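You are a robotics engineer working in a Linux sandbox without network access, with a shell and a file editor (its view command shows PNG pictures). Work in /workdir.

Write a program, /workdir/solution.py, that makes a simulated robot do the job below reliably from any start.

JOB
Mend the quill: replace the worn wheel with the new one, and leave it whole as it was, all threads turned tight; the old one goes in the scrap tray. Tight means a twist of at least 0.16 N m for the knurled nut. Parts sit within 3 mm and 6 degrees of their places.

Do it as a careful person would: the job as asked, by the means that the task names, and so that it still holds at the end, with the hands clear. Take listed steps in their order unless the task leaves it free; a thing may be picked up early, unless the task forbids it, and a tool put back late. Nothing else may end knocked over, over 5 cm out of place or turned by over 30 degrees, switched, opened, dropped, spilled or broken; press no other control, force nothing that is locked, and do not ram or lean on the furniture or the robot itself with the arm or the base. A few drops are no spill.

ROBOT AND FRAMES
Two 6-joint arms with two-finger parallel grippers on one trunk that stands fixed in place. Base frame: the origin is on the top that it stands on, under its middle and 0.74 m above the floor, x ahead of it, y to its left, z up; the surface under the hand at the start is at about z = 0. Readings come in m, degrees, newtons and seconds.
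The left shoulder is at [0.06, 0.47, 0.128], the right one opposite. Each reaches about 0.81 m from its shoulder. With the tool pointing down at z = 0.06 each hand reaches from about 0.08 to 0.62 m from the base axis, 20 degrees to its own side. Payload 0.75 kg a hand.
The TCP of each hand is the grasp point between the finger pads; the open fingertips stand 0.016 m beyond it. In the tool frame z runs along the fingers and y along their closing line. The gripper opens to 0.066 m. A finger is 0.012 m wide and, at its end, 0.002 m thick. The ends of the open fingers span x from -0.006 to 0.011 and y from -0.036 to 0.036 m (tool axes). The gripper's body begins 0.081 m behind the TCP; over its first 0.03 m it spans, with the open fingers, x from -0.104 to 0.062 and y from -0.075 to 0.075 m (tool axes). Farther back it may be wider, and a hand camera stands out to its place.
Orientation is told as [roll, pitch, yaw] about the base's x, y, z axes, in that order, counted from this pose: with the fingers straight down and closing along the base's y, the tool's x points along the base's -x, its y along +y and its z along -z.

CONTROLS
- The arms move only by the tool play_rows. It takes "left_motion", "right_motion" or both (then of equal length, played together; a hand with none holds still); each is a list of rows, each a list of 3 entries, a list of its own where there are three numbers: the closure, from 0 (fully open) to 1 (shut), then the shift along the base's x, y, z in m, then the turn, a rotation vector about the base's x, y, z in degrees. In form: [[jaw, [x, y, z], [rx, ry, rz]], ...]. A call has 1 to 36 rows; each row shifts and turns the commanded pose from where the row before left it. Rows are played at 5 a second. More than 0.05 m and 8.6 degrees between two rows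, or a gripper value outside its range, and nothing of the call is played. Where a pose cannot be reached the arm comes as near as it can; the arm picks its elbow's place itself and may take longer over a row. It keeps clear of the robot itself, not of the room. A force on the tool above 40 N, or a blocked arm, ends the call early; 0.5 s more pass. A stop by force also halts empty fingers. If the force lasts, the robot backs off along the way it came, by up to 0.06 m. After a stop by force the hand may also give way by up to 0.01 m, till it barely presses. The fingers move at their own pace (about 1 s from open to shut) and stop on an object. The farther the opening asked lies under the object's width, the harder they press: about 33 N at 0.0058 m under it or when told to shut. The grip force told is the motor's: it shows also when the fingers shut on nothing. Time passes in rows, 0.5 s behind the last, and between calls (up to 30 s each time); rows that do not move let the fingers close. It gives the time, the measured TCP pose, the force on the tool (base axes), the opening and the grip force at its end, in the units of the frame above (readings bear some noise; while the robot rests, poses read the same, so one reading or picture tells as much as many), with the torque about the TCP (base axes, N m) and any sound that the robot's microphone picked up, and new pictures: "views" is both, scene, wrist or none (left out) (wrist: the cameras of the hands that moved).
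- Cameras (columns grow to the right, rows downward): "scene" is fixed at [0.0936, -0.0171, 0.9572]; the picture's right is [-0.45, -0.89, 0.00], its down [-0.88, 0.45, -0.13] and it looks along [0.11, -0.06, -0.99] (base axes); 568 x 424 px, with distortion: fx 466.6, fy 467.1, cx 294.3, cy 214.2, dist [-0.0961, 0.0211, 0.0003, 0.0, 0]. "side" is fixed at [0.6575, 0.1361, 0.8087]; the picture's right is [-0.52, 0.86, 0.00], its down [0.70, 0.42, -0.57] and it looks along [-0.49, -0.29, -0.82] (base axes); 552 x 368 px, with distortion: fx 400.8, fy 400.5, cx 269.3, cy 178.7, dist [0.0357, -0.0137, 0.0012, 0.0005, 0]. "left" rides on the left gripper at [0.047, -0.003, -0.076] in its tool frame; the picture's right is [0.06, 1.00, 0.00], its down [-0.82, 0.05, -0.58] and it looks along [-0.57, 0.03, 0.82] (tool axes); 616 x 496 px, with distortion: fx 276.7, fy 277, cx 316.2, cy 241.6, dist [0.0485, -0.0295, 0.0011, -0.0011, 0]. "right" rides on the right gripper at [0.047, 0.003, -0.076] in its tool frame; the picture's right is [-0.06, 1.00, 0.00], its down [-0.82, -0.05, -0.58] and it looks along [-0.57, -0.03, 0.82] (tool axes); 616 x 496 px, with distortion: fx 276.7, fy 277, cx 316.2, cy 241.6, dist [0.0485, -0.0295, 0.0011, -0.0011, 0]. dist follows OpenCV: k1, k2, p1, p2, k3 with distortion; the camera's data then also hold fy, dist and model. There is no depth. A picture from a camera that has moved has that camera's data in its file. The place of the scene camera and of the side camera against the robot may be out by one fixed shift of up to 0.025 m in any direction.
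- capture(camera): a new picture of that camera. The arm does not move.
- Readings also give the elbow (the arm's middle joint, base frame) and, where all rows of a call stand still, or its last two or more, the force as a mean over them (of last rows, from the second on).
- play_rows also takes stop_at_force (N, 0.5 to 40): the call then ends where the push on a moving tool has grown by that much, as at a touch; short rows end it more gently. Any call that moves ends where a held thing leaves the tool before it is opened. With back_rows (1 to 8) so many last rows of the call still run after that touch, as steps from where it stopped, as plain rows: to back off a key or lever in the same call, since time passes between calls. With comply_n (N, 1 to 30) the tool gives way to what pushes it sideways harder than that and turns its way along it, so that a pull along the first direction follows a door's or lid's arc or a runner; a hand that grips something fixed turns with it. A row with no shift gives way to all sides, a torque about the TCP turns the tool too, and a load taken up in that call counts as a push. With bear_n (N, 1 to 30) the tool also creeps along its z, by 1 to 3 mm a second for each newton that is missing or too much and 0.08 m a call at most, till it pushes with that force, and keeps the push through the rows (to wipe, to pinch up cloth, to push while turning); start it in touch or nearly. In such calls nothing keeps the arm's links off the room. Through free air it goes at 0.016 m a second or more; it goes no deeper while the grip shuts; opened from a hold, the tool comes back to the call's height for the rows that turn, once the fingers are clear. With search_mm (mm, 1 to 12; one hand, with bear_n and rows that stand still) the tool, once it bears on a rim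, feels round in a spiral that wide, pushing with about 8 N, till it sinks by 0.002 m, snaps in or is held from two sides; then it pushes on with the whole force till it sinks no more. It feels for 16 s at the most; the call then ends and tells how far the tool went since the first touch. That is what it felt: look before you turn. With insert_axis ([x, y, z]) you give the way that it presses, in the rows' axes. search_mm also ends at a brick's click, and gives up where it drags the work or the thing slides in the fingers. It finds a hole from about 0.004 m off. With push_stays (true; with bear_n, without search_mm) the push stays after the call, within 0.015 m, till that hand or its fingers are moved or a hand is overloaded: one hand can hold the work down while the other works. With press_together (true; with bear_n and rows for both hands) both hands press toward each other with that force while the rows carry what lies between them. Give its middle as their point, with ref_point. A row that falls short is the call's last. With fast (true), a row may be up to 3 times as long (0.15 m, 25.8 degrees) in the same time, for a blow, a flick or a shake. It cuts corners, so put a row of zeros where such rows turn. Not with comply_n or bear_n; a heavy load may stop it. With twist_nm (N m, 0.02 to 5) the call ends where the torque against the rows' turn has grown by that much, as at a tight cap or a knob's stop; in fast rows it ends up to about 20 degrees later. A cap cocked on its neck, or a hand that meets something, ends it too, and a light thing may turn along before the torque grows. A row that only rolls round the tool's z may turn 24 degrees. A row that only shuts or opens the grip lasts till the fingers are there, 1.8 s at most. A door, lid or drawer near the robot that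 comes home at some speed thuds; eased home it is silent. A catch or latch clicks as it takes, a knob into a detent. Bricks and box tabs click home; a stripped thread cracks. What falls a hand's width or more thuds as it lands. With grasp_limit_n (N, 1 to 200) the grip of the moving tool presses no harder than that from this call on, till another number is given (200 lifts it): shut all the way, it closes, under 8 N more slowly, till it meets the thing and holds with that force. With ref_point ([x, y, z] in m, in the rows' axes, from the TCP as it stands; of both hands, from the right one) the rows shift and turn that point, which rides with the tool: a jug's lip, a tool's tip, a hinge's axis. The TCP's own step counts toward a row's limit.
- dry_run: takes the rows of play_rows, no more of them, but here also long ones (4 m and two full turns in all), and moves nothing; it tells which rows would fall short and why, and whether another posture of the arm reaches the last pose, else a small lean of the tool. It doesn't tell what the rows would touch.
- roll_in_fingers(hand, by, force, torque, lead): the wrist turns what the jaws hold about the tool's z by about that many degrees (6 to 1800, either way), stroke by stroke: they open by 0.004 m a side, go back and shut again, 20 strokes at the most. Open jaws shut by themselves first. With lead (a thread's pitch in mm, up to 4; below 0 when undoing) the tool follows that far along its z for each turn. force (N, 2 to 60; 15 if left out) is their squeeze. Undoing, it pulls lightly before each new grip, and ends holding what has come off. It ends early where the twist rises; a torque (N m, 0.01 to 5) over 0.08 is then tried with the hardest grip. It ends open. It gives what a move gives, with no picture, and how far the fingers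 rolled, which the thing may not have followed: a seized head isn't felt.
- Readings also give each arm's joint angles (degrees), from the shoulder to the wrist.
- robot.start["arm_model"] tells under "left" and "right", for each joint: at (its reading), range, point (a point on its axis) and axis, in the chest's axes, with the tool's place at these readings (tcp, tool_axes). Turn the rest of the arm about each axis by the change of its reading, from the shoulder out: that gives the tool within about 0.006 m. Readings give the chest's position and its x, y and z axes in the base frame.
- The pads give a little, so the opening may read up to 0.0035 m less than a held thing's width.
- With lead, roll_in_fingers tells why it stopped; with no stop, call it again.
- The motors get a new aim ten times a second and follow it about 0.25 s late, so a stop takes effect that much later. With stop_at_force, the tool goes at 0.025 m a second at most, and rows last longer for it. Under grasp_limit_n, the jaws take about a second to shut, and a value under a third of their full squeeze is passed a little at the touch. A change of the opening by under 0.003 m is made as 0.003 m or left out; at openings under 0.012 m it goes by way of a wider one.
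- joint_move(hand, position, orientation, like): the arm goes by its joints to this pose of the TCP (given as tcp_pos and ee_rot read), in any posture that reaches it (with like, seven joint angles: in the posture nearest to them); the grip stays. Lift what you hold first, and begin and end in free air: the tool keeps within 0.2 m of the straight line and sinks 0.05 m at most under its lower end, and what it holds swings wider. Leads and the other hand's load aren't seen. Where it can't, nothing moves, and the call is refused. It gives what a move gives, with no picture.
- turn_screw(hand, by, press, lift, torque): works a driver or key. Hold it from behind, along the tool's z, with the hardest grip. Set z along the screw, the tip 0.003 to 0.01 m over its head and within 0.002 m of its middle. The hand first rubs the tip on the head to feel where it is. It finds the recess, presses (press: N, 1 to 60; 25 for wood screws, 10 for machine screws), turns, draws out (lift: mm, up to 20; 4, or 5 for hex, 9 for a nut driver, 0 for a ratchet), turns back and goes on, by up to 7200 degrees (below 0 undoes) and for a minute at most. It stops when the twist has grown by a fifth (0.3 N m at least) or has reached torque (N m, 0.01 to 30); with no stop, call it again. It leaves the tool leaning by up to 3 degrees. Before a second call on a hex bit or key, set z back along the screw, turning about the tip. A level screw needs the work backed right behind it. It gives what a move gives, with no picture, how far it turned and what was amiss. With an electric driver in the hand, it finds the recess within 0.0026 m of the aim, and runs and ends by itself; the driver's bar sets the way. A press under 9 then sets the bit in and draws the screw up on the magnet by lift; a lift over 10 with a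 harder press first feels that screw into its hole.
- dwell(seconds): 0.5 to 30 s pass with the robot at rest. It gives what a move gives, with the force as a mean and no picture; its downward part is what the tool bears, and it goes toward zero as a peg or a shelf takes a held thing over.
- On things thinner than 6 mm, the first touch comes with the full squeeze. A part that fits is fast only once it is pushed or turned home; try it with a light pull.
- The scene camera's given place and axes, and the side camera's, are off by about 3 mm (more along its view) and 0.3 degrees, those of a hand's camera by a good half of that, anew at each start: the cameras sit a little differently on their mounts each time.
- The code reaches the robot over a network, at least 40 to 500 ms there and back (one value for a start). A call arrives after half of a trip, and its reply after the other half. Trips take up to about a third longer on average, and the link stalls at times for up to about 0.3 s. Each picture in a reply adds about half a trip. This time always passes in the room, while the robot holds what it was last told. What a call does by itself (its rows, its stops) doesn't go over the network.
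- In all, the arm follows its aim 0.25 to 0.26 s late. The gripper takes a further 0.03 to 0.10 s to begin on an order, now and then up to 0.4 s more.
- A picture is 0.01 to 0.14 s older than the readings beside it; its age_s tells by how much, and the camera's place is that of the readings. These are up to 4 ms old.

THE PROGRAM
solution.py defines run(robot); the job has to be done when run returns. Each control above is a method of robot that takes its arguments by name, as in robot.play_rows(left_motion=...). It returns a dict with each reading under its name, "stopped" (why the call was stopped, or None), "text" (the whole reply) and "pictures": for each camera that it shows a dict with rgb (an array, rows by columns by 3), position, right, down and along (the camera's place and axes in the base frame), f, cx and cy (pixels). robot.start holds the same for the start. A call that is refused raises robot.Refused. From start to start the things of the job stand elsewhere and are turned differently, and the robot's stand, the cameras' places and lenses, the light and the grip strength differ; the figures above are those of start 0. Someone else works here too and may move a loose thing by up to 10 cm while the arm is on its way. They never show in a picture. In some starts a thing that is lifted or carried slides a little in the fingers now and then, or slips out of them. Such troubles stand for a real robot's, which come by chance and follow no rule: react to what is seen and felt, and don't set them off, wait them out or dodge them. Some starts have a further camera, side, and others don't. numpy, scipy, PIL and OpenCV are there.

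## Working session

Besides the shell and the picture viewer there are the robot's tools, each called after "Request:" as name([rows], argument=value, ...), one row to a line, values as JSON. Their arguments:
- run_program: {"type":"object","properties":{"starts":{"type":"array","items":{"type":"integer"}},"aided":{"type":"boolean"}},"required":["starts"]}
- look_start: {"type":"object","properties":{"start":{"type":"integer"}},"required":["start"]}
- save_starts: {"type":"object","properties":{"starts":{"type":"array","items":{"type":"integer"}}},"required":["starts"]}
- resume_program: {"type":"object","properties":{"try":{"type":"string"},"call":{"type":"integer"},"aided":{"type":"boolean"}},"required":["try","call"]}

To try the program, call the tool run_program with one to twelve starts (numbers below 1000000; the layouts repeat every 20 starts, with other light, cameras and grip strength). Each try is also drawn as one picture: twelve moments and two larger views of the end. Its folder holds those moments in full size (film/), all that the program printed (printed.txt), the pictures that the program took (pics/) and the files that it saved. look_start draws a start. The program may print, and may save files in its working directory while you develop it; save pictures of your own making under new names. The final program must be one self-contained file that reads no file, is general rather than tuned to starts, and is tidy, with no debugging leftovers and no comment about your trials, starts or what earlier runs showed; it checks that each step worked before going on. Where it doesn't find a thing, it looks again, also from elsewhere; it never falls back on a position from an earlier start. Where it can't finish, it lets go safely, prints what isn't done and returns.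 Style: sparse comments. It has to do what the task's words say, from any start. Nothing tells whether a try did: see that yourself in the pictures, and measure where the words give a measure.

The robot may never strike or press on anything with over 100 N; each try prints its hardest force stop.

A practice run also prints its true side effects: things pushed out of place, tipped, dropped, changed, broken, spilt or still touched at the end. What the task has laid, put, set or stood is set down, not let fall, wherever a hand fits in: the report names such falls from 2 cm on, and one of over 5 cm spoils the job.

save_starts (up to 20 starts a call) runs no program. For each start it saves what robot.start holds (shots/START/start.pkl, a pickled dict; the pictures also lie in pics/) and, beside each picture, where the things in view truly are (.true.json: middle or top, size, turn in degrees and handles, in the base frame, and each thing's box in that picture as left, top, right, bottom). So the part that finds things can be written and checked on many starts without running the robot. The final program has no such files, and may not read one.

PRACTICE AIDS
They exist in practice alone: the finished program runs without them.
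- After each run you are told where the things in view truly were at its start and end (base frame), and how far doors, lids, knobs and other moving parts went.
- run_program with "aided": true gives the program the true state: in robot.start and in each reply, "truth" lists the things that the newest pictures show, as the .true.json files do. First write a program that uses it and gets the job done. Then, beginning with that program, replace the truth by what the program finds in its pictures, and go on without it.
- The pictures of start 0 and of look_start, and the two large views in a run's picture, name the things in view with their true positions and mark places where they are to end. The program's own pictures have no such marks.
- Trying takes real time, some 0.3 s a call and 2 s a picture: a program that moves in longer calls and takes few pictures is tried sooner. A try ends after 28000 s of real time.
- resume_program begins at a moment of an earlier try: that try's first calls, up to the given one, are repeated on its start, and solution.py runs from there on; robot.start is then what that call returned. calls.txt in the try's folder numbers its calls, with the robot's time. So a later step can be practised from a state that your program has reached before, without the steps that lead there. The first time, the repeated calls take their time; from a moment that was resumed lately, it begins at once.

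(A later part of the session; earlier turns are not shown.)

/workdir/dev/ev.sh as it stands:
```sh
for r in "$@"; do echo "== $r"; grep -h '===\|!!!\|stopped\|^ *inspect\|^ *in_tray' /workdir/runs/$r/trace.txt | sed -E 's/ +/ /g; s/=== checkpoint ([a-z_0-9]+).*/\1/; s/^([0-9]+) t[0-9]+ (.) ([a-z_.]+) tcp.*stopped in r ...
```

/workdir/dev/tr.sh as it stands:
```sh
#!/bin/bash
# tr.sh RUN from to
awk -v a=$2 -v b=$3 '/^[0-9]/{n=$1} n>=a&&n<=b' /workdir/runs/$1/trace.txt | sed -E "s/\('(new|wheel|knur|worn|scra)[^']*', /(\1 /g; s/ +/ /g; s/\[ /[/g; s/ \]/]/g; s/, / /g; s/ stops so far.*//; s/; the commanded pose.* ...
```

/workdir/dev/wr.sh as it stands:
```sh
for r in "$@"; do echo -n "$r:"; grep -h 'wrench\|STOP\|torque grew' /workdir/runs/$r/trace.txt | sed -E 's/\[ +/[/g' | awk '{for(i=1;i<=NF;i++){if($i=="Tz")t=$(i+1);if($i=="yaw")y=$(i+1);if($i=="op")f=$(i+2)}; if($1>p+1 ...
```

Request:
run_program(starts=[36], aided=true)

```text
start 36: the program ran to its end; ended at 572 s after 395 calls; force stops 0; side effects: none; picture: runs/022_start36/film.png
truly, at the start (base frame, m): new wheel middle [0.197, 0.289, 0.016], turned -94.0 degrees; wheel flange middle [0.265, 0.1, 0.113], turned -90.0 degrees; knurled nut middle [0.265, 0.1, 0.126], turned -90.0 degrees; worn wheel middle [0.265, 0.1, 0.092], turned -90.0 degrees; scrap tray top [0.231, -0.121, 0.004], turned -119.0 degrees; leaflet middle [0.525, 0.239, 0.133], turned -103.0 degrees; dust mask middle [0.62, 0.59, 0.032], turned -65.0 degrees
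truly, at the end (base frame, m): new wheel middle [0.265, 0.1, 0.092], turned -100.0 degrees; wheel flange middle [0.265, 0.1, 0.113], turned -89.0 degrees; knurled nut middle [0.265, 0.1, 0.126], turned 172.0 degrees; worn wheel middle [0.238, -0.124, 0.02], turned -15.0 degrees; scrap tray top [0.231, -0.121, 0.004], turned -119.0 degrees; leaflet middle [0.525, 0.239, 0.133], turned -103.0 degrees; dust mask middle [0.62, 0.59, 0.032], turned -65.0 degrees; tape measure middle [0.64, -0.37, 0.033], turned -120.0 degrees
The quill is mended and the worn wheel is in the scrap tray.
```

Request:
run_program(starts=[39,50,51,52,53,54,55,56,57,58,60,61], aided=true)

```text
start 39: the program ran to its end; ended at 661 s after 406 calls; force stops 0; side effects: none; picture: runs/023_start39/film.png
truly, at the start (base frame, m): new wheel middle [0.432, 0.016, 0.016], turned -14.0 degrees; wheel flange middle [0.315, 0.0, 0.113], turned -90.0 degrees; knurled nut middle [0.315, 0.0, 0.126], turned -90.0 degrees; worn wheel middle [0.315, 0.0, 0.092], turned -90.0 degrees; scrap tray top [0.273, -0.288, 0.004], turned -124.0 degrees; scrap tray middle [0.273, -0.288, 0.013], turned -124.0 degrees; leaflet middle [0.6, -0.123, 0.133], turned -90.0 degrees
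truly, at the end (base frame, m): new wheel middle [0.315, 0.0, 0.092], turned -71.0 degrees; wheel flange middle [0.315, 0.0, 0.113], turned -81.0 degrees; knurled nut middle [0.315, 0.0, 0.126], turned 165.0 degrees; worn wheel middle [0.271, -0.289, 0.02], turned -131.0 degrees; scrap tray top [0.274, -0.287, 0.004], turned -124.0 degrees; scrap tray middle [0.274, -0.287, 0.013], turned -124.0 degrees; dust mask middle [0.67, 0.49, 0.032], turned -65.0 degrees; tape measure middle [0.69, -0.47, 0.033], turned -120.0 degrees
The quill is mended and the worn wheel is in the scrap tray.

start 50: the program ran to its end; ended at 851 s after 607 calls; force stops 0; side effects: none; picture: runs/023_start50/film.png
truly, at the start (base frame, m): new wheel middle [0.248, 0.239, 0.016], turned 79.0 degrees; wheel flange middle [0.265, 0.1, 0.113], turned -90.0 degrees; knurled nut middle [0.265, 0.1, 0.126], turned -90.0 degrees; worn wheel middle [0.265, 0.1, 0.092], turned -90.0 degrees; scrap tray top [0.163, -0.08, 0.004], turned -71.0 degrees; leaflet middle [0.509, 0.166, 0.133], turned -86.0 degrees
truly, at the end (base frame, m): new wheel middle [0.265, 0.1, 0.092], turned 49.0 degrees; wheel flange middle [0.265, 0.1, 0.113], turned -89.0 degrees; knurled nut middle [0.265, 0.1, 0.126], turned 101.0 degrees; worn wheel middle [0.159, -0.08, 0.02], turned -131.0 degrees; scrap tray top [0.165, -0.077, 0.004], turned -71.0 degrees; dust mask middle [0.62, 0.59, 0.032], turned -65.0 degrees; tape measure middle [0.64, -0.37, 0.033], turned -120.0 degrees; leaflet middle [0.509, 0.166, 0.133], turned -86.0 degrees; torch middle [0.63, -0.78, 0.022], turned -78.0 degrees
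The quill is mended and the worn wheel is in the scrap tray.

start 51: the program ran to its end; ended at 621 s after 387 calls; force stops 0; side effects: none; picture: runs/023_start51/film.png
truly, at the start (base frame, m): new wheel middle [0.256, 0.315, 0.016], turned -75.0 degrees; wheel flange middle [0.215, 0.1, 0.113], turned -90.0 degrees; knurled nut middle [0.215, 0.1, 0.126], turned -90.0 degrees; worn wheel middle [0.215, 0.1, 0.092], turned -90.0 degrees; scrap tray top [0.268, -0.073, 0.004], turned -59.0 degrees; tape measure middle [0.59, -0.37, 0.033], turned -120.0 degrees; dust mask middle [0.57, 0.59, 0.032], turned -65.0 degrees
truly, at the end (base frame, m): new wheel middle [0.215, 0.1, 0.092], turned -105.0 degrees; wheel flange middle [0.215, 0.1, 0.113], turned -89.0 degrees; knurled nut middle [0.215, 0.1, 0.126], turned -176.0 degrees; worn wheel middle [0.266, -0.075, 0.02], turned -127.0 degrees; scrap tray top [0.269, -0.072, 0.004], turned -59.0 degrees; dust mask middle [0.57, 0.59, 0.032], turned -65.0 degrees; tape measure middle [0.59, -0.37, 0.033], turned -120.0 degrees; torch middle [0.58, -0.78, 0.022], turned -78.0 degrees
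The quill is mended and the worn wheel is in the scrap tray.

start 52: the program ran to its end; ended at 639 s after 398 calls; force stops 0; side effects: none; picture: runs/023_start52/film.png
truly, at the start (base frame, m): new wheel middle [0.299, 0.181, 0.016], turned -28.0 degrees; wheel flange middle [0.315, 0.05, 0.113], turned -90.0 degrees; knurled nut middle [0.315, 0.05, 0.126], turned -90.0 degrees; worn wheel middle [0.315, 0.05, 0.092], turned -90.0 degrees; scrap tray top [0.232, -0.16, 0.004], turned -65.0 degrees; scrap tray middle [0.232, -0.16, 0.013], turned -65.0 degrees; leaflet middle [0.567, 0.15, 0.133], turned -73.0 degrees
truly, at the end (base frame, m): new wheel middle [0.315, 0.05, 0.092], turned -66.0 degrees; wheel flange middle [0.315, 0.05, 0.113], turned -90.0 degrees; knurled nut middle [0.315, 0.05, 0.126], turned -172.0 degrees; worn wheel middle [0.234, -0.161, 0.02], turned -108.0 degrees; scrap tray top [0.233, -0.158, 0.004], turned -66.0 degrees; dust mask middle [0.67, 0.54, 0.032], turned -65.0 degrees; tape measure middle [0.69, -0.42, 0.033], turned -120.0 degrees; leaflet middle [0.567, 0.15, 0.133], turned -73.0 degrees; scrap tray middle [0.233, -0.158, 0.013], turned -66.0 degrees
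The quill is mended and the worn wheel is in the scrap tray.

start 53: the program ran to its end; ended at 590 s after 392 calls; force stops 0; side effects: none; picture: runs/023_start53/film.png
truly, at the start (base frame, m): new wheel middle [0.246, 0.337, 0.016], turned 151.0 degrees; wheel flange middle [0.265, 0.05, 0.113], turned -90.0 degrees; knurled nut middle [0.265, 0.05, 0.126], turned -90.0 degrees; worn wheel middle [0.265, 0.05, 0.092], turned -90.0 degrees; scrap tray top [0.208, -0.172, 0.004], turned -55.0 degrees; scrap tray middle [0.208, -0.172, 0.013], turned -55.0 degrees; leaflet middle [0.539, 0.069, 0.133], turned -109.0 degrees
truly, at the end (base frame, m): new wheel middle [0.265, 0.05, 0.092], turned 123.0 degrees; wheel flange middle [0.265, 0.05, 0.113], turned -89.0 degrees; knurled nut middle [0.265, 0.05, 0.126], turned 167.0 degrees; worn wheel middle [0.209, -0.173, 0.02], turned -98.0 degrees; scrap tray top [0.209, -0.171, 0.004], turned -55.0 degrees; dust mask middle [0.62, 0.54, 0.032], turned -65.0 degrees; tape measure middle [0.64, -0.42, 0.033], turned -120.0 degrees; scrap tray middle [0.209, -0.171, 0.013], turned -55.0 degrees
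The quill is mended and the worn wheel is in the scrap tray.

start 54: the program ran to its end; ended at 546 s after 383 calls; force stops 0; side effects: none; picture: runs/023_start54/film.png
truly, at the start (base frame, m): new wheel middle [0.297, 0.291, 0.016], turned -51.0 degrees; wheel flange middle [0.265, 0.1, 0.113], turned -90.0 degrees; knurled nut middle [0.265, 0.1, 0.126], turned -90.0 degrees; worn wheel middle [0.265, 0.1, 0.092], turned -90.0 degrees; scrap tray top [0.401, -0.159, 0.004], turned -66.0 degrees; scrap tray middle [0.401, -0.159, 0.013], turned -66.0 degrees; leaflet middle [0.557, 0.215, 0.133], turned -78.0 degrees
truly, at the end (base frame, m): new wheel middle [0.265, 0.1, 0.092], turned -75.0 degrees; wheel flange middle [0.265, 0.1, 0.113], turned -83.0 degrees; knurled nut middle [0.265, 0.1, 0.126], turned 167.0 degrees; worn wheel middle [0.398, -0.161, 0.02], turned -126.0 degrees; scrap tray top [0.401, -0.159, 0.004], turned -66.0 degrees; dust mask middle [0.62, 0.59, 0.032], turned -65.0 degrees; tape measure middle [0.64, -0.37, 0.033], turned -120.0 degrees; leaflet middle [0.557, 0.215, 0.133], turned -78.0 degrees; scrap tray middle [0.401, -0.159, 0.013], turned -66.0 degrees
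The quill is mended and the worn wheel is in the scrap tray.

start 55: the program ran to its end; ended at 554 s after 410 calls; force stops 0; side effects: none; picture: runs/023_start55/film.png
truly, at the start (base frame, m): new wheel middle [0.301, 0.252, 0.016], turned 101.0 degrees; wheel flange middle [0.315, 0.05, 0.113], turned -90.0 degrees; knurled nut middle [0.315, 0.05, 0.126], turned -90.0 degrees; worn wheel middle [0.315, 0.05, 0.092], turned -90.0 degrees; scrap tray top [0.264, -0.22, 0.004], turned -58.0 degrees; scrap tray middle [0.264, -0.22, 0.013], turned -58.0 degrees; leaflet middle [0.604, 0.154, 0.133], turned -104.0 degrees
truly, at the end (base frame, m): new wheel middle [0.315, 0.05, 0.092], turned 85.0 degrees; wheel flange middle [0.315, 0.05, 0.113], turned -91.0 degrees; knurled nut middle [0.315, 0.05, 0.126], turned 174.0 degrees; worn wheel middle [0.264, -0.223, 0.02], turned -104.0 degrees; scrap tray top [0.266, -0.218, 0.004], turned -58.0 degrees; dust mask middle [0.67, 0.54, 0.032], turned -65.0 degrees; tape measure middle [0.69, -0.42, 0.033], turned -120.0 degrees; scrap tray middle [0.266, -0.218, 0.013], turned -58.0 degrees; leaflet middle [0.604, 0.154, 0.133], turned -104.0 degrees
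The quill is mended and the worn wheel is in the scrap tray.

start 56: the program ran to its end; ended at 633 s after 439 calls; force stops 0; side effects: none; picture: runs/023_start56/film.png
truly, at the start (base frame, m): new wheel middle [0.197, 0.289, 0.016], turned -94.0 degrees; wheel flange middle [0.265, 0.1, 0.113], turned -90.0 degrees; knurled nut middle [0.265, 0.1, 0.126], turned -90.0 degrees; worn wheel middle [0.265, 0.1, 0.092], turned -90.0 degrees; scrap tray top [0.231, -0.121, 0.004], turned -119.0 degrees; leaflet middle [0.525, 0.239, 0.133], turned -103.0 degrees
truly, at the end (base frame, m): new wheel middle [0.265, 0.1, 0.092], turned -103.0 degrees; wheel flange middle [0.265, 0.1, 0.113], turned -84.0 degrees; knurled nut middle [0.265, 0.1, 0.126], turned 177.0 degrees; worn wheel middle [0.238, -0.124, 0.02], turned -18.0 degrees; scrap tray top [0.232, -0.12, 0.004], turned -119.0 degrees; leaflet middle [0.525, 0.239, 0.133], turned -103.0 degrees; dust mask middle [0.62, 0.59, 0.032], turned -65.0 degrees; tape measure middle [0.64, -0.37, 0.033], turned -120.0 degrees; torch middle [0.63, -0.78, 0.022], turned -78.0 degrees
Trying again: the new wheel slipped out of the fingers
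The quill is mended and the worn wheel is in the scrap tray.

start 57: the program ran to its end; ended at 743 s after 421 calls; force stops 0; side effects: none; picture: runs/023_start57/film.png
truly, at the start (base frame, m): new wheel middle [0.407, 0.365, 0.016], turned -35.0 degrees; wheel flange middle [0.315, 0.1, 0.113], turned -90.0 degrees; knurled nut middle [0.315, 0.1, 0.126], turned -90.0 degrees; worn wheel middle [0.315, 0.1, 0.092], turned -90.0 degrees; scrap tray top [0.256, -0.169, 0.004], turned -101.0 degrees; leaflet middle [0.616, 0.068, 0.133], turned -76.0 degrees; scrap tray middle [0.256, -0.169, 0.013], turned -101.0 degrees
truly, at the end (base frame, m): new wheel middle [0.315, 0.1, 0.092], turned -73.0 degrees; wheel flange middle [0.315, 0.1, 0.113], turned -91.0 degrees; knurled nut middle [0.315, 0.1, 0.126], turned -178.0 degrees; worn wheel middle [0.257, -0.166, 0.02], turned -154.0 degrees; scrap tray top [0.257, -0.168, 0.004], turned -101.0 degrees; dust mask middle [0.67, 0.59, 0.032], turned -65.0 degrees; tape measure middle [0.69, -0.37, 0.033], turned -120.0 degrees; scrap tray middle [0.257, -0.168, 0.013], turned -101.0 degrees
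Trying again: the flange could not be made out
The quill is mended and the worn wheel is in the scrap tray.

start 58: the program ran to its end; ended at 613 s after 413 calls; force stops 0; side effects: none; picture: runs/023_start58/film.png
truly, at the start (base frame, m): new wheel middle [0.367, 0.088, 0.016], turned -54.0 degrees; wheel flange middle [0.265, 0.1, 0.113], turned -90.0 degrees; knurled nut middle [0.265, 0.1, 0.126], turned -90.0 degrees; worn wheel middle [0.265, 0.1, 0.092], turned -90.0 degrees; scrap tray top [0.16, -0.055, 0.004], turned -104.0 degrees; leaflet middle [0.524, 0.13, 0.133], turned -91.0 degrees; scrap tray middle [0.16, -0.055, 0.013], turned -104.0 degrees
truly, at the end (base frame, m): new wheel middle [0.265, 0.1, 0.092], turned -108.0 degrees; wheel flange middle [0.265, 0.1, 0.113], turned -96.0 degrees; knurled nut middle [0.265, 0.1, 0.126], turned -178.0 degrees; worn wheel middle [0.167, -0.058, 0.02], turned -3.0 degrees; scrap tray top [0.16, -0.053, 0.004], turned -104.0 degrees; dust mask middle [0.62, 0.59, 0.032], turned -65.0 degrees; tape measure middle [0.64, -0.37, 0.033], turned -120.0 degrees; leaflet middle [0.524, 0.13, 0.133], turned -91.0 degrees
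Trying again: the flange could not be made out
The quill is mended and the worn wheel is in the scrap tray.

start 60: the program ran to its end; ended at 594 s after 411 calls; force stops 0; side effects: none; picture: runs/023_start60/film.png
truly, at the start (base frame, m): new wheel middle [0.254, 0.09, 0.016], turned -34.0 degrees; wheel flange middle [0.265, -0.05, 0.113], turned -90.0 degrees; knurled nut middle [0.265, -0.05, 0.126], turned -90.0 degrees; worn wheel middle [0.265, -0.05, 0.092], turned -90.0 degrees; scrap tray top [0.228, -0.232, 0.004], turned -60.0 degrees; scrap tray middle [0.228, -0.232, 0.013], turned -60.0 degrees; leaflet middle [0.558, -0.137, 0.133], turned -103.0 degrees
truly, at the end (base frame, m): new wheel middle [0.265, -0.05, 0.092], turned -1.0 degrees; wheel flange middle [0.265, -0.05, 0.113], turned -96.0 degrees; knurled nut middle [0.265, -0.05, 0.126], turned 165.0 degrees; worn wheel middle [0.231, -0.236, 0.02], turned -101.0 degrees; scrap tray top [0.229, -0.231, 0.004], turned -60.0 degrees; dust mask middle [0.62, 0.44, 0.032], turned -65.0 degrees; tape measure middle [0.64, -0.52, 0.033], turned -120.0 degrees; scrap tray middle [0.229, -0.231, 0.013], turned -60.0 degrees; leaflet middle [0.558, -0.137, 0.133], turned -103.0 degrees; desk calendar middle [0.63, 0.82, 0.065], turned -105.0 degrees
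The quill is mended and the worn wheel is in the scrap tray.

start 61: the program ran to its end; ended at 579 s after 381 calls; force stops 0; side effects: none; picture: runs/023_start61/film.png
truly, at the start (base frame, m): new wheel middle [0.397, 0.139, 0.016], turned 11.0 degrees; wheel flange middle [0.265, 0.1, 0.113], turned -90.0 degrees; knurled nut middle [0.265, 0.1, 0.126], turned -90.0 degrees; worn wheel middle [0.265, 0.1, 0.092], turned -90.0 degrees; scrap tray top [0.337, -0.171, 0.004], turned -100.0 degrees; scrap tray middle [0.337, -0.171, 0.013], turned -100.0 degrees; leaflet middle [0.59, 0.011, 0.133], turned -97.0 degrees
truly, at the end (base frame, m): new wheel middle [0.265, 0.1, 0.092], turned -6.0 degrees; wheel flange middle [0.265, 0.1, 0.113], turned -90.0 degrees; knurled nut middle [0.265, 0.1, 0.126], turned -170.0 degrees; worn wheel middle [0.334, -0.17, 0.02], turned -162.0 degrees; scrap tray top [0.337, -0.17, 0.004], turned -100.0 degrees; dust mask middle [0.62, 0.59, 0.032], turned -65.0 degrees; tape measure middle [0.64, -0.37, 0.033], turned -120.0 degrees; scrap tray middle [0.337, -0.17, 0.013], turned -100.0 degrees
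The quill is mended and the worn wheel is in the scrap tray.
```

```bash
cd /workdir; bash dev/ev.sh 023_start{39,50,51,52,56,57,58,61}; bash dev/wr.sh 023_start{39,50,51,52,53,54,55,56,57,58,60,61}
```

```text
== 023_start39
remove_nut_3|i:nut -0.0014|remove_fla_104|i:flange -0.0004|remove_wor_134|i:worn wheel -0.0010|scrap_wor_157|tray True 0.9765|fit_on_new_172|slide_on_new_219|i:new wheel -0.0006|fit_on_fla_244|slide_on_fla_257|i:flange -0.0024|fit_on_nut_285|slide_on_nut_300|screw_down_nut_318|i:nut 0.0096|STOP 387 screw_down.roll_to the torque grew by the am|i:nut -0.0017|!!! The quill is mended and the worn wheel is in the scrap tray.|
== 023_start50
remove_nut_3|i:nut -0.0015|remove_fla_112|i:flange -0.0007|remove_wor_141|i:worn wheel -0.0010|scrap_wor_178|tray True 0.8697|fit_on_new_194|slide_on_new_216|i:new wheel -0.0010|fit_on_fla_251|slide_on_fla_263|i:flange -0.0019|fit_on_nut_288|slide_on_nut_301|screw_down_nut_328|i:nut 0.0096|STOP 389 screw_down.roll_to the torque grew by the am|i:nut 0.0028|remove_nut_407|i:nut -0.0019|fit_on_nut_500|slide_on_nut_513|screw_down_nut_526|i:nut 0.0095|STOP 590 screw_down.roll_to the torque grew by the am|i:nut -0.0012|!!! The quill is mended and the worn wheel is in the scrap tray.|
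== 023_start51
remove_nut_3|i:nut -0.0014|remove_fla_108|i:flange -0.0005|remove_wor_138|i:worn wheel -0.0007|scrap_wor_176|tray True 0.8249|fit_on_new_192|slide_on_new_210|i:new wheel -0.0006|fit_on_fla_243|slide_on_fla_258|i:flange -0.0014|fit_on_nut_276|slide_on_nut_293|screw_down_nut_312|i:nut 0.0092|STOP 371 screw_down.roll_to the torque grew by the am|i:nut -0.0020|!!! The quill is mended and the worn wheel is in the scrap tray.|
== 023_start52
remove_nut_3|i:nut -0.0009|remove_fla_104|i:flange -0.0008|remove_wor_135|i:worn wheel -0.0006|scrap_wor_173|tray True 0.9268|fit_on_new_189|slide_on_new_207|i:new wheel -0.0007|fit_on_fla_234|slide_on_fla_247|i:flange -0.0014|fit_on_nut_273|slide_on_nut_287|screw_down_nut_305|i:nut 0.0103|STOP 377 screw_down.roll_to the torque grew by the am|i:nut -0.0018|!!! The quill is mended and the worn wheel is in the scrap tray.|
== 023_start56
remove_nut_3|i:nut -0.0005|remove_fla_104|i:flange -9.9248e-05|remove_wor_136|i:worn wheel -0.0006|scrap_wor_174|tray False 0.7344|tray True 0.9308|fit_on_new_191|slide_on_new_208|STOP 209 fit_on.slide_on.travel.move the held thing left the t|!!! Trying again: the new wheel slipped out of the fingers|recover_new_209|i:new wheel None|fit_on_new_222|slide_on_new_244|i:new wheel -0.0005|fit_on_fla_273|slide_on_fla_285|i:flange -0.0009|fit_on_nut_313|slide_on_nut_328|screw_down_nut_341|i:nut 0.0102|STOP 423 screw_down.roll_to the torque grew by the am|i:nut -0.0015|!!! The quill is mended and the worn wheel is in the scrap tray.|
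== 023_start57
remove_nut_3|i:nut -0.0019|remove_fla_108|i:flange -0.0010|remove_wor_138|i:worn wheel -0.0009|scrap_wor_179|tray True 0.5741|fit_on_new_195|slide_on_new_211|i:new wheel -0.0007|fit_on_fla_247|!!! Trying again: the flange could not be made out|recover_fla_252|fit_on_fla_254|slide_on_fla_285|i:flange -0.0023|fit_on_nut_314|slide_on_nut_326|screw_down_nut_342|i:nut 0.0092|STOP 404 screw_down.roll_to the torque grew by the am|i:nut -0.0016|!!! The quill is mended and the worn wheel is in the scrap tray.|
== 023_start58
remove_nut_3|i:nut -0.0013|remove_fla_95|i:flange -0.0009|remove_wor_124|i:worn wheel -0.0011|scrap_wor_161|tray False 0.7955|tray True 0.9695|fit_on_new_180|slide_on_new_197|i:new wheel -0.0010|fit_on_fla_236|!!! Trying again: the flange could not be made out|recover_fla_241|fit_on_fla_243|slide_on_fla_271|i:flange -0.0012|fit_on_nut_297|slide_on_nut_311|screw_down_nut_333|i:nut 0.0093|STOP 395 screw_down.roll_to the torque grew by the am|i:nut -0.0019|!!! The quill is mended and the worn wheel is in the scrap tray.|
== 023_start61
remove_nut_3|i:nut -0.0012|remove_fla_98|i:flange -0.0016|remove_wor_127|i:worn wheel -0.0013|scrap_wor_163|tray True 0.7638|fit_on_new_181|slide_on_new_199|i:new wheel -0.0011|fit_on_fla_222|slide_on_fla_235|i:flange -0.0028|fit_on_nut_258|slide_on_nut_270|screw_down_nut_294|i:nut 0.0094|STOP 365 screw_down.roll_to the torque grew by the am|i:nut -0.0018|!!! The quill is mended and the worn wheel is in the scrap tray.|
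023_start39:
   [32 grip 33.3] -89:-0.31 -80:-0.24 -72:-0.1 -64:-0.01 -56:-0.05 -48:-0.02
   [387 grip 33.3] -28:-0.29 STOP
   [398 grip 32.8] 223:0.35 220:0.36 217:0.34
023_start50:
   [37 grip 33.1] -214:-0.36 -205:-0.22 -197:-0.14 -189:-0.08 -181:-0.08 -173:0.0
   [389 grip 33.4] -149:-0.27 STOP
   [399 grip 32.9] 97:0.3 94:0.29 91:0.27
   [421 grip 32.9] -215:-0.24 -206:-0.14 -198:-0.08 -190:-0.04 -182:-0.07 -174:-0.08
   [590 grip 33.5] -145:-0.32 STOP
   [598 grip 33.3] 99:0.33 96:0.33 93:0.34
023_start51:
   [32 grip 31.9] -222:-0.39 -213:-0.26 -205:-0.17 -197:-0.08 -189:-0.08 -181:-0.07
   [371 grip 32.1] -153:-0.31 STOP
   [379 grip 32.1] 90:0.32 87:0.3 85:0.33
023_start52:
   [34 grip 32.9] -217:-0.32 -209:-0.26 -200:-0.18 -192:-0.02 -184:-0.06 -176:-0.05
   [377 grip 32.8] -147:-0.32 STOP
   [389 grip 32.8] 94:0.34 91:0.4 88:0.35
023_start53:
   [32 grip 33.1] -216:-0.31 -208:-0.28 -200:-0.11 -191:-0.04 -183:-0.06 -176:-0.05
   [374 grip 33.0] -157:-0.26 STOP
   [383 grip 32.8] 95:0.28 92:0.36 89:0.39
023_start54:
   [32 grip 32.8] -209:-0.34 -200:-0.22 -192:-0.16 -184:-0.06 -175:-0.03 -168:-0.04
   [367 grip 32.7] -152:-0.32 STOP
   [374 grip 32.7] 103:0.25 100:0.28 97:0.32
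023_start55:
   [32 grip 32.8] -213:-0.36 -205:-0.26 -197:-0.21 -189:-0.09 -181:-0.06 -172:-0.07
   [390 grip 33.3] -157:-0.27 STOP
   [401 grip 33.1] 98:0.31 95:0.36 92:0.4
023_start56:
   [30 grip 32.9] -219:-0.36 -211:-0.23 -202:-0.16 -194:-0.06 -186:-0.04 -178:-0.13
   [423 grip 33.2] 90:-0.28 STOP
   [430 grip 33.2] 94:0.27 91:0.28 88:0.39
023_start57:
   [31 grip 33.1] -206:-0.32 -198:-0.25 -190:-0.09 -181:-0.1 -173:-0.11 -165:-0.09
   [404 grip 33.4] -129:-0.27 STOP
   [413 grip 33.3] 106:0.32 103:0.29 101:0.34
023_start58:
   [32 grip 32.9] -211:-0.4 -203:-0.26 -194:-0.16 -186:-0.08 -178:-0.09 -170:-0.08
   [395 grip 32.9] -141:-0.37 STOP
   [404 grip 33.1] 102:0.34 99:0.33 97:0.43
023_start60:
   [28 grip 31.1] -90:-0.35 -82:-0.24 -74:-0.13 -65:-0.08 -57:-0.09 -49:-0.03
   [394 grip 31.3] -37:-0.3 STOP
   [403 grip 31.0] 222:0.28 219:0.35 216:0.36
023_start61:
   [32 grip 33.2] -217:-0.34 -208:-0.22 -200:-0.17 -192:-0.03 -184:-0.05 -176:-0.05
   [365 grip 33.4] -143:-0.28 STOP
   [372 grip 32.7] 96:0.29 93:0.3 90:0.35
```

```bash
cd /workdir; bash dev/tr.sh 023_start50 386 409; echo; bash dev/tr.sh 023_start57 247 262; echo; bash dev/tr.sh 023_start58 236 243;  echo; bash dev/tr.sh 023_start50 178 194
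```

```text
386 t513 l screw_down.grip_nut.settle tcp [-0.9 1.7 142.1] yaw 99 tilt [-0.1 0.3] F [3.2 -6.5 1.1] Tz 0.01 op 0.0439 0.0 
387 t514 l screw_down.grip_nut.close_on.relax tcp [-1.9 3.4 141.6] yaw 99 tilt [-0.4 0.9] F [-4.4 6.7 -4.3] Tz 0.03 op 0.0439 0.1 
388 t515 l screw_down.grip_nut.close_on.grip tcp [-1.3 3.6 142.2] yaw 99 tilt [-0.3 0.9] F [-0.1 2.8 0.4] Tz -0.01 op 0.0309 32.7 
389 t524 l screw_down.roll_to tcp [-1.8 -0.1 141.1] yaw -149 tilt [-0.8 -0.4] F [0. 0.4 0.5] Tz -0.27 op 0.0309 33.4 stopped in row 29 (left hand): the torque grew by the amount asked
390 t525 l screw_down.grip_nut.relax tcp [-1.8 -0.1 141.1] yaw -149 tilt [-0.8 -0.4] F [2.8 -6.9 2.8] Tz -0.3 op 0.0309 33.0 
391 t526 l screw_down.grip_nut.grip tcp [-1.8 0. 141.] yaw -148 tilt [-0.8 -0.4] F [2.7 -5.2 2.1] Tz -0.05 op 0.0439 0.0 
392 t528 l screw_down.grip_nut.roll_to tcp [-4.4 2. 142.] yaw 99 tilt [-0.4 1.] F [-7.1 12. -4.7] Tz -0.05 op 0.0439 0.0 
393 t530 l screw_down.grip_nut.settle tcp [1.2 1.4 142.2] yaw 100 tilt [-0.2 0.] F [0. 0.2 3.8] Tz 0.01 op 0.0439 0.1 
394 t530 l screw_down.grip_nut.settle tcp [1.3 1.2 139.3] yaw 100 tilt [-0.1 -0.1] F [2.5 -2.9 4.2] Tz 0.03 op 0.0439 0.1 
395 t531 l screw_down.grip_nut.settle tcp [-0.8 0.5 139.2] yaw 99 tilt [0.1 0.] F [2.9 -3.8 -0.2] Tz 0.05 op 0.0439 0.0 
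396 t532 l screw_down.grip_nut.settle tcp [-0.8 2. 139.4] yaw 99 tilt [0. 0.3] F [-1.7 0.1 -4.4] Tz 0.02 op 0.0439 0.0 
397 t533 l screw_down.grip_nut.close_on.relax tcp [-0.7 1.9 139.5] yaw 99 tilt [-0.1 0.3] F [0.1 -1.3 1.4] Tz 0.04 op 0.0439 0.0 
398 t534 l screw_down.grip_nut.close_on.grip tcp [-0.8 2. 139.5] yaw 99 tilt [-0.1 0.4] F [-4.1 6.9 -0.2] Tz -0.01 op 0.0309 32.8 
399 t535 l screw_down.wrench.roll_to tcp [-0.9 1.9 139.5] yaw 97 tilt [-0.1 0.4] F [-3.2 5.5 -0.3] Tz 0.3 op 0.0309 32.9 
400 t536 l screw_down.wrench.roll_to tcp [-0.8 1.9 139.5] yaw 94 tilt [-0. 0.4] F [-2.7 4.2 -0.5] Tz 0.29 op 0.0309 33.0 
401 t537 l screw_down.wrench.roll_to tcp [-0.7 2. 139.5] yaw 91 tilt [-0.1 0.4] F [-2.2 3.8 -0.7] Tz 0.27 op 0.0309 32.9 
402 t537 l screw_down.relax tcp [-0.7 2. 139.5] yaw 91 tilt [-0.1 0.5] F [-1.9 2.7 -0.5] Tz 0.23 op 0.0309 32.7 
403 t538 l screw_down.release.grip tcp [-0.8 2.1 139.5] yaw 90 tilt [-0.1 0.5] F [-2.8 5.2 -2.1] Tz 0.0 op 0.0439 0.1 
404 t540 l screw_down.release.lift.move tcp [0.3 0.3 162.8] yaw 90 tilt [-0.2 0.9] F [0.6 -1.2 -7.9] Tz 0.01 op 0.0439 0.0 
405 t540 l screw_down.inspect.travel.move tcp [0.6 0. 181.7] yaw 90 tilt [-0.1 0.9] F [1.3 0.1 -7.] Tz -0.01 op 0.0439 0.1 
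406 t545 l screw_down.inspect.travel.move tcp [0.9 1.3 188.1] yaw -61 tilt [-2.2 1.6] F [-6.2 12.7 -6.3] Tz 0.01 op 0.0439 0.0 
 travel miss [0.87 1.26 8.08 1.57 2.17 0.5]
407 t546 l screw_down.inspect.sight.look tcp [1.2 0.9 187.8] yaw -61 tilt [-2.2 1.7] F [-4.2 8.5 -3.7] Tz 0.02 op 0.0439 0.0 
 truth [(new [0.265 0.1 0.092] 0) (wheel [0.265 0.1 0.113] 0) (knur [0.265 0.1 0.126] 0) (worn [0.159 -0.08 0.02] 0) (scra [0.165 -0.077 0.013] 0)]
 learn surprise [0.42 0.07 0. -0.07 -0.05 -0.01]
 sight True
 fit nut moved [0.49 0.23 2.9 -0. -0. 0.] share 0.54
 inspect nut 0.002896909447478696
=== checkpoint remove_nut_407 call 407
408 t546 l round_nut.inspect.travel.move tcp [-1.5 -0.9 174.] yaw -62 tilt [-0.3 1.1] F [7.2 -13.8 2.1] Tz -0.01 op 0.0439 0.1 
 travel miss [-1.48 -0.88 -5.95 1.09 0.27 -0.63]
409 t547 l round_nut.inspect.sight.look tcp [-1.6 -0.8 174.2] yaw -62 tilt [-0.2 1.] F [7.9 -13.6 2.6] Tz -0.01 op 0.0439 0.1 
 truth [(new [0.265 0.1 0.092] 0) (wheel [0.265 0.1 0.113] 0) (knur [0.265 0.1 0.126] 0) (worn [0.159 -0.08 0.02] 0) (scra [0.165 -0.077 0.013] 0)]
 learn surprise [0.24 -0.26 -0.09 -0.04 -0.02 0.06]
 sight True
 fit nut moved [0.42 -0.73 -1.9 -0. -0. 0.] share 0.54
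 inspect nut -0.0019044849406515685

247 t406 l check.inspect.sight.look tcp [1.2 -1.5 182.6] yaw -55 tilt [0.3 -0.2] F [0.6 0.5 -7.8] Tz -0.03 op 0.0659 0.0 
 truth [(new [0.315 0.1 0.092] 0) (wheel [0.316 0.252 0.005] 0) (knur [0.178 0.101 0.008] 0) (worn [0.257 -0.166 0.02] 0) (scra [0.257 -0.168 0.013] 0)]
 learn surprise [-0.92 -1.08 0.12 0.39 -0.22 0.05]
 sight True
 fit new wheel moved [-0.05 0. -0.77 -0. -0. 0.] share 0.95
 inspect new wheel -0.0007658474558534245
=== checkpoint fit_on_fla_247 call 247
 way_to [-30. 0.]
248 t408 l fit_on.fetch.pick.grip tcp [1.2 -1.8 183.6] yaw -55 tilt [0.3 -0.3] F [2.1 -3.5 -4.5] Tz 0.01 op 0.0619 0.1 
249 t410 l fetch.pick.travel.move tcp [-0.1 153.4 94.1] yaw -30 tilt [0.4 -0.1] F [9.3 -7.2 0.8] Tz -0.02 op 0.0619 0.0 
 travel miss [-3.36 2.15 4.3 -0.06 -0.43 -0.02]
250 t412 l fit_on.fetch.pick.look tcp [-0.3 154.1 93.8] yaw -30 tilt [0.5 -0.1] F [9.9 -8.2 1.] Tz 0.01 op 0.0619 0.1 
 truth [(new [0.315 0.1 0.092] 0) (wheel [0.316 0.252 0.005] 0) (knur [0.178 0.101 0.008] 0) (worn [0.257 -0.166 0.02] 0) (scra [0.257 -0.168 0.013] 0)]
 notice flange True [0.32 0.272 0.01]
251 t413 l fetch.pick.travel.move tcp [3.2 155. 42.8] yaw -30 tilt [-0.3 0.] F [1.6 -2.3 4.7] Tz -0.01 op 0.0619 0.2 
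 travel miss [-0.11 1.74 0.78 0.02 0.27 -0.04]
252 t414 l fit_on.fetch.pick.look tcp [3.2 155. 41.3] yaw -30 tilt [-0.4 0.1] F [0.8 -0.1 5.5] Tz -0.06 op 0.0619 0.0 
 truth [(new [0.315 0.1 0.092] 0) (wheel [0.371 0.256 0.005] 0) (knur [0.178 0.101 0.008] 0) (worn [0.257 -0.166 0.02] 0) (scra [0.257 -0.168 0.013] 0)]
 fit flange moved [-4.25 5.48 -6.15 0. 0. 0.] share 0.00
!!! Trying again: the flange could not be made out
=== checkpoint recover_fla_252 call 252
253 t417 l recover.clear_hands.grip tcp [3. 155.1 41.2] yaw -30 tilt [-0.4 0.1] F [-2.9 2. -1.] Tz 0.02 op 0.0659 0.0 
254 t419 l recover.clear_hands.lift.move tcp [4.9 154.3 102.3] yaw -30 tilt [-0.3 0.2] F [-0.5 -0.3 -7.9] Tz 0.01 op 0.0659 0.1 
=== checkpoint fit_on_fla_254 call 254
255 t420 l fit_on.fetch.locate.grip tcp [5.2 154.2 102.8] yaw -30 tilt [-0.4 0.2] F [0.9 0.4 -7.5] Tz -0.02 op 0.0659 0.1 
256 t424 l fetch.locate.travel.move tcp [24.5 164.9 173.8] yaw -150 tilt [-2.3 0.1] F [-0.1 -0.5 -7.1] Tz 0.0 op 0.0659 0.0 
 travel miss [0.84 -1.55 -1.24 0.09 2.27 0.39]
257 t425 l fit_on.fetch.locate.look tcp [24.8 165. 174.2] yaw -150 tilt [-2.2 -0.] F [-0.2 -1.2 -6.1] Tz -0.01 op 0.0659 0.1 
 truth [(new [0.315 0.1 0.092] 0) (wheel [0.371 0.256 0.005] 0) (knur [0.178 0.101 0.008] 0) (worn [0.257 -0.166 0.02] 0) (scra [0.257 -0.168 0.013] 0)]
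258 t429 l fetch.locate.travel.move tcp [-18.6 170.9 175.1] yaw -41 tilt [-0.6 1.7] F [8.7 -7.1 1.1] Tz -0.02 op 0.0659 0.2 
 travel miss [-1.52 0.85 0.05 1.66 0.62 -0.74]
259 t430 l fit_on.fetch.locate.look tcp [-19.2 171.2 174.9] yaw -41 tilt [-0.6 1.7] F [8.9 -8.3 2.1] Tz -0.02 op 0.0659 0.0 
 truth [(new [0.315 0.1 0.092] 0) (wheel [0.371 0.256 0.005] 0) (knur [0.178 0.101 0.008] 0) (worn [0.257 -0.166 0.02] 0) (scra [0.257 -0.168 0.013] 0)]
260 t434 l fetch.locate.travel.move tcp [-6. 128.6 173.9] yaw 70 tilt [-0.6 1.9] F [-9. 9.3 -5.] Tz 0.0 op 0.0659 0.0 
 travel miss [0.53 -1.95 -1.06 1.92 0.63 -0.12]
261 t435 l fit_on.fetch.locate.look tcp [-5.8 128.4 174.1] yaw 70 tilt [-0.6 1.9] F [-8.7 8. -4.7] Tz -0.03 op 0.0659 0.0 
 truth [(new [0.315 0.1 0.092] 0) (wheel [0.371 0.256 0.005] 0) (knur [0.178 0.101 0.008] 0) (worn [0.257 -0.166 0.02] 0) (scra [0.257 -0.168 0.013] 0)]
 lie flange mid [44.8 162.7 18.7] axis [-0.8 0.61 0.] tilt 90 score 0.91
262 t440 l views.park.travel.move tcp [73.3 374.4 251.2] yaw 1 tilt [-2. -1.3] F [-10.4 -1.3 -7.] Tz 0.04 op 0.0659 0.0 
 travel miss [1.4 -1.23 1.2 -1.33 1.97 0.5]

236 t329 l check.inspect.sight.look tcp [1.1 -1.5 180.8] yaw -61 tilt [0.1 0.] F [-1.4 0.4 -7.3] Tz -0.01 op 0.066 0.1 
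 truth [(new [0.265 0.1 0.092] 0) (wheel [0.268 0.255 0.005] 0) (knur [0.119 0.126 0.008] 0) (worn [0.167 -0.058 0.02] 0) (scra [0.16 -0.053 0.013] 0)]
 learn surprise [0.06 -1.27 0.26 0.36 -0.07 -0.01]
 sight True
 fit new wheel moved [-0.33 0.16 -1.02 -0. -0. 0.] share 0.94
 inspect new wheel -0.0010245797879881724
=== checkpoint fit_on_fla_236 call 236
 way_to [-35. 0.]
237 t331 l fit_on.fetch.pick.grip tcp [1.5 -1.7 181.9] yaw -61 tilt [-0.2 -0.3] F [-0.2 -0.6 -6.2] Tz 0.04 op 0.062 0.0 
238 t333 l fetch.pick.travel.move tcp [3. 156.2 96.] yaw -35 tilt [0.8 0.1] F [8.2 -9.3 0.] Tz -0.02 op 0.062 0.0 
 travel miss [-2.25 1.07 6.19 0.11 -0.79 0.08]
239 t334 l fit_on.fetch.pick.look tcp [3.2 157.4 95.] yaw -35 tilt [0.7 -0.] F [7.7 -8.9 -0.1] Tz -0.02 op 0.062 0.0 
 truth [(new [0.265 0.1 0.092] 0) (wheel [0.268 0.255 0.005] 0) (knur [0.119 0.126 0.008] 0) (worn [0.167 -0.058 0.02] 0) (scra [0.16 -0.053 0.013] 0)]
 notice flange True [0.28 0.251 0.01]
240 t335 l fetch.pick.travel.move tcp [4.9 156.5 43.3] yaw -36 tilt [0. 0.1] F [1.1 -2.7 5.1] Tz -0.02 op 0.062 0.1 
 travel miss [-0.34 0.33 1.28 0.12 -0.04 -0.22]
241 t336 l fit_on.fetch.pick.look tcp [4.7 156.7 42.] yaw -36 tilt [-0. 0.2] F [0.9 -2.3 5.2] Tz -0.04 op 0.062 0.0 
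 truth [(new [0.265 0.1 0.092] 0) (wheel [0.261 0.354 0.005] 0) (knur [0.119 0.126 0.008] 0) (worn [0.167 -0.058 0.02] 0) (scra [0.16 -0.053 0.013] 0)]
 fit flange moved [-5.91 7.25 -2.54 0. 0. 0.] share 0.01
!!! Trying again: the flange could not be made out
=== checkpoint recover_fla_241 call 241
242 t337 l recover.clear_hands.grip tcp [4.2 156.9 41.3] yaw -36 tilt [-0.1 0.2] F [1.1 -2.7 5.9] Tz 0.02 op 0.066 0.0 
243 t338 l recover.clear_hands.lift.move tcp [4.2 158. 100.9] yaw -36 tilt [0.1 -0.] F [0.5 -0.4 -7.8] Tz 0.01 op 0.066 0.0 
=== checkpoint fit_on_fla_243 call 243

178 t239 r remove.strip.draw_off.move tcp [1.7 -0.5 184.5] yaw 70 tilt [8.8 23.9] foot [3.1 2.9 154.8] ax [-0.8 -1.6] F [-0.9 -4.3 -8.5] Tz 0.01 op 0.0551 33.7 
=== checkpoint scrap_wor_178 call 178
179 t243 r scrap.travel.move tcp [-148.4 -210.7 117.6] yaw 29 tilt [23.3 11.7] foot [-144.7 -209.3 87.9] ax [-2.6 -0.2] F [-0.5 0.9 3.3] Tz -0.14 op 0.0551 32.7 
 travel miss [-0.23 -5.11 19.78 0.16 -2.64 -0.04]
180 t243 r scrap.examine.look tcp [-148. -210.5 116.] yaw 29 tilt [23.3 11.7] foot [-144.3 -209.1 86.3] ax [-2.7 -0.1] F [0. 0.8 4.1] Tz -0.19 op 0.0551 32.6 
 truth [(new [0.248 0.239 0.016] 0) (wheel [0.139 0.197 0.005] 0) (knur [0.127 0.097 0.008] 0) (worn [0.123 -0.11 0.1] 3) (scra [0.163 -0.08 0.013] 0)]
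 fit worn wheel moved [-0.13 -0.23 -0.54 0.17 0.55 -0.] share 0.74
181 t246 r scrap.travel.move tcp [-112.5 -186.5 80.6] yaw 29 tilt [21.2 11.7] foot [-110.2 -185.5 51.3] ax [0.2 0.2] F [0.1 0.5 3.7] Tz -0.14 op 0.0551 33.3 
 travel miss [-1.53 -1.44 3.25 -0.03 0.23 -0.35]
182 t247 r scrap.put.lower.move tcp [-110.6 -183.2 70.7] yaw 29 tilt [21.5 11.8] foot [-108.1 -182.3 41.4] ax [-0.3 0.2] F [-0.1 2.5 3.5] Tz -0.19 op 0.0551 33.0 
183 t248 r scrap.put.lower.move tcp [-109.5 -184.6 59.8] yaw 29 tilt [21.5 11.8] foot [-107. -183.6 30.5] ax [-0.3 0.2] F [0.1 2.6 4.3] Tz -0.17 op 0.0551 33.0 
184 t250 r scrap.put.lower.move tcp [-111. -185. 47.8] yaw 29 tilt [21.4 11.7] foot [-108.6 -184.1 18.6] ax [-0.2 0.4] F [0.1 1.5 4.3] Tz -0.18 op 0.0551 32.5 
185 t251 r scrap.put.lower.move tcp [-111.1 -187.2 38.3] yaw 29 tilt [21.5 11.6] foot [-108.6 -186.4 9.] ax [-0.2 0.4] F [0.9 2.2 3.9] Tz -0.17 op 0.0551 33.2 
 lower left -3.0
186 t252 r scrap.put.lower.move tcp [-111.4 -184.8 35.7] yaw 29 tilt [21.2 12.] foot [-109.1 -183.8 6.5] ax [0.1 0.] F [-2.1 -12. 7.1] Tz -0.18 op 0.0551 33.0 
187 t253 r scrap.put.lower.move tcp [-111. -183.1 35.5] yaw 29 tilt [21.4 12.4] foot [-108.5 -181.8 6.3] ax [-0.2 -0.3] F [-2.8 -5.7 12.9] Tz -0.29 op 0.0551 33.4 
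188 t254 r scrap.put.lower.move tcp [-110.7 -182.5 35.3] yaw 29 tilt [21.7 12.5] foot [-108.1 -181.1 6.1] ax [-0.5 -0.6] F [0.5 -1.8 14.4] Tz 0.09 op 0.0551 32.6 
189 t255 r scrap.put.lower.move tcp [-110.7 -182.5 35.4] yaw 29 tilt [21.6 12.5] foot [-108.1 -181.2 6.2] ax [-0.4 -0.5] F [0.3 3. 15.9] Tz -0.17 op 0.0551 32.8 
190 t256 r scrap.put.lower.relax tcp [-110. -181.9 36.] yaw 29 tilt [21.7 12.7] foot [-107.4 -180.4 6.8] ax [-0.4 -0.9] F [0.5 3.6 1.4] Tz -0.18 op 0.0551 32.7 
 lower left 14.1
191 t257 r scrap.put.release.grip tcp [-110.3 -181.9 35.8] yaw 29 tilt [21.7 12.8] F [0.3 3.1 0.6] Tz -0.19 op 0.066 0.0 
192 t258 r put.release.lift.move tcp [-111.7 -180.5 72.2] yaw 29 tilt [21.5 12.8] F [1.1 -1.1 -7.8] Tz 0.14 op 0.066 0.1 
193 t260 r scrap.lift.move tcp [-111.6 -183.2 120.4] yaw 29 tilt [21.5 12.8] F [-0.3 -1.3 -7.4] Tz 0.17 op 0.066 0.1 
194 t260 r scrap.look tcp [-111.6 -183.2 120.9] yaw 29 tilt [21.5 12.8] F [0.8 0. -6.8] Tz 0.13 op 0.066 0.1 
 truth [(new [0.248 0.239 0.016] 0) (wheel [0.139 0.197 0.005] 0) (knur [0.127 0.097 0.008] 0) (worn [0.159 -0.08 0.02] 0) (scra [0.165 -0.077 0.013] 0)]
 in_tray True [(0.8697092 array([0.148 -0.09]))]
=== checkpoint fit_on_new_194 call 194
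 way_to [-32. 0.]
```

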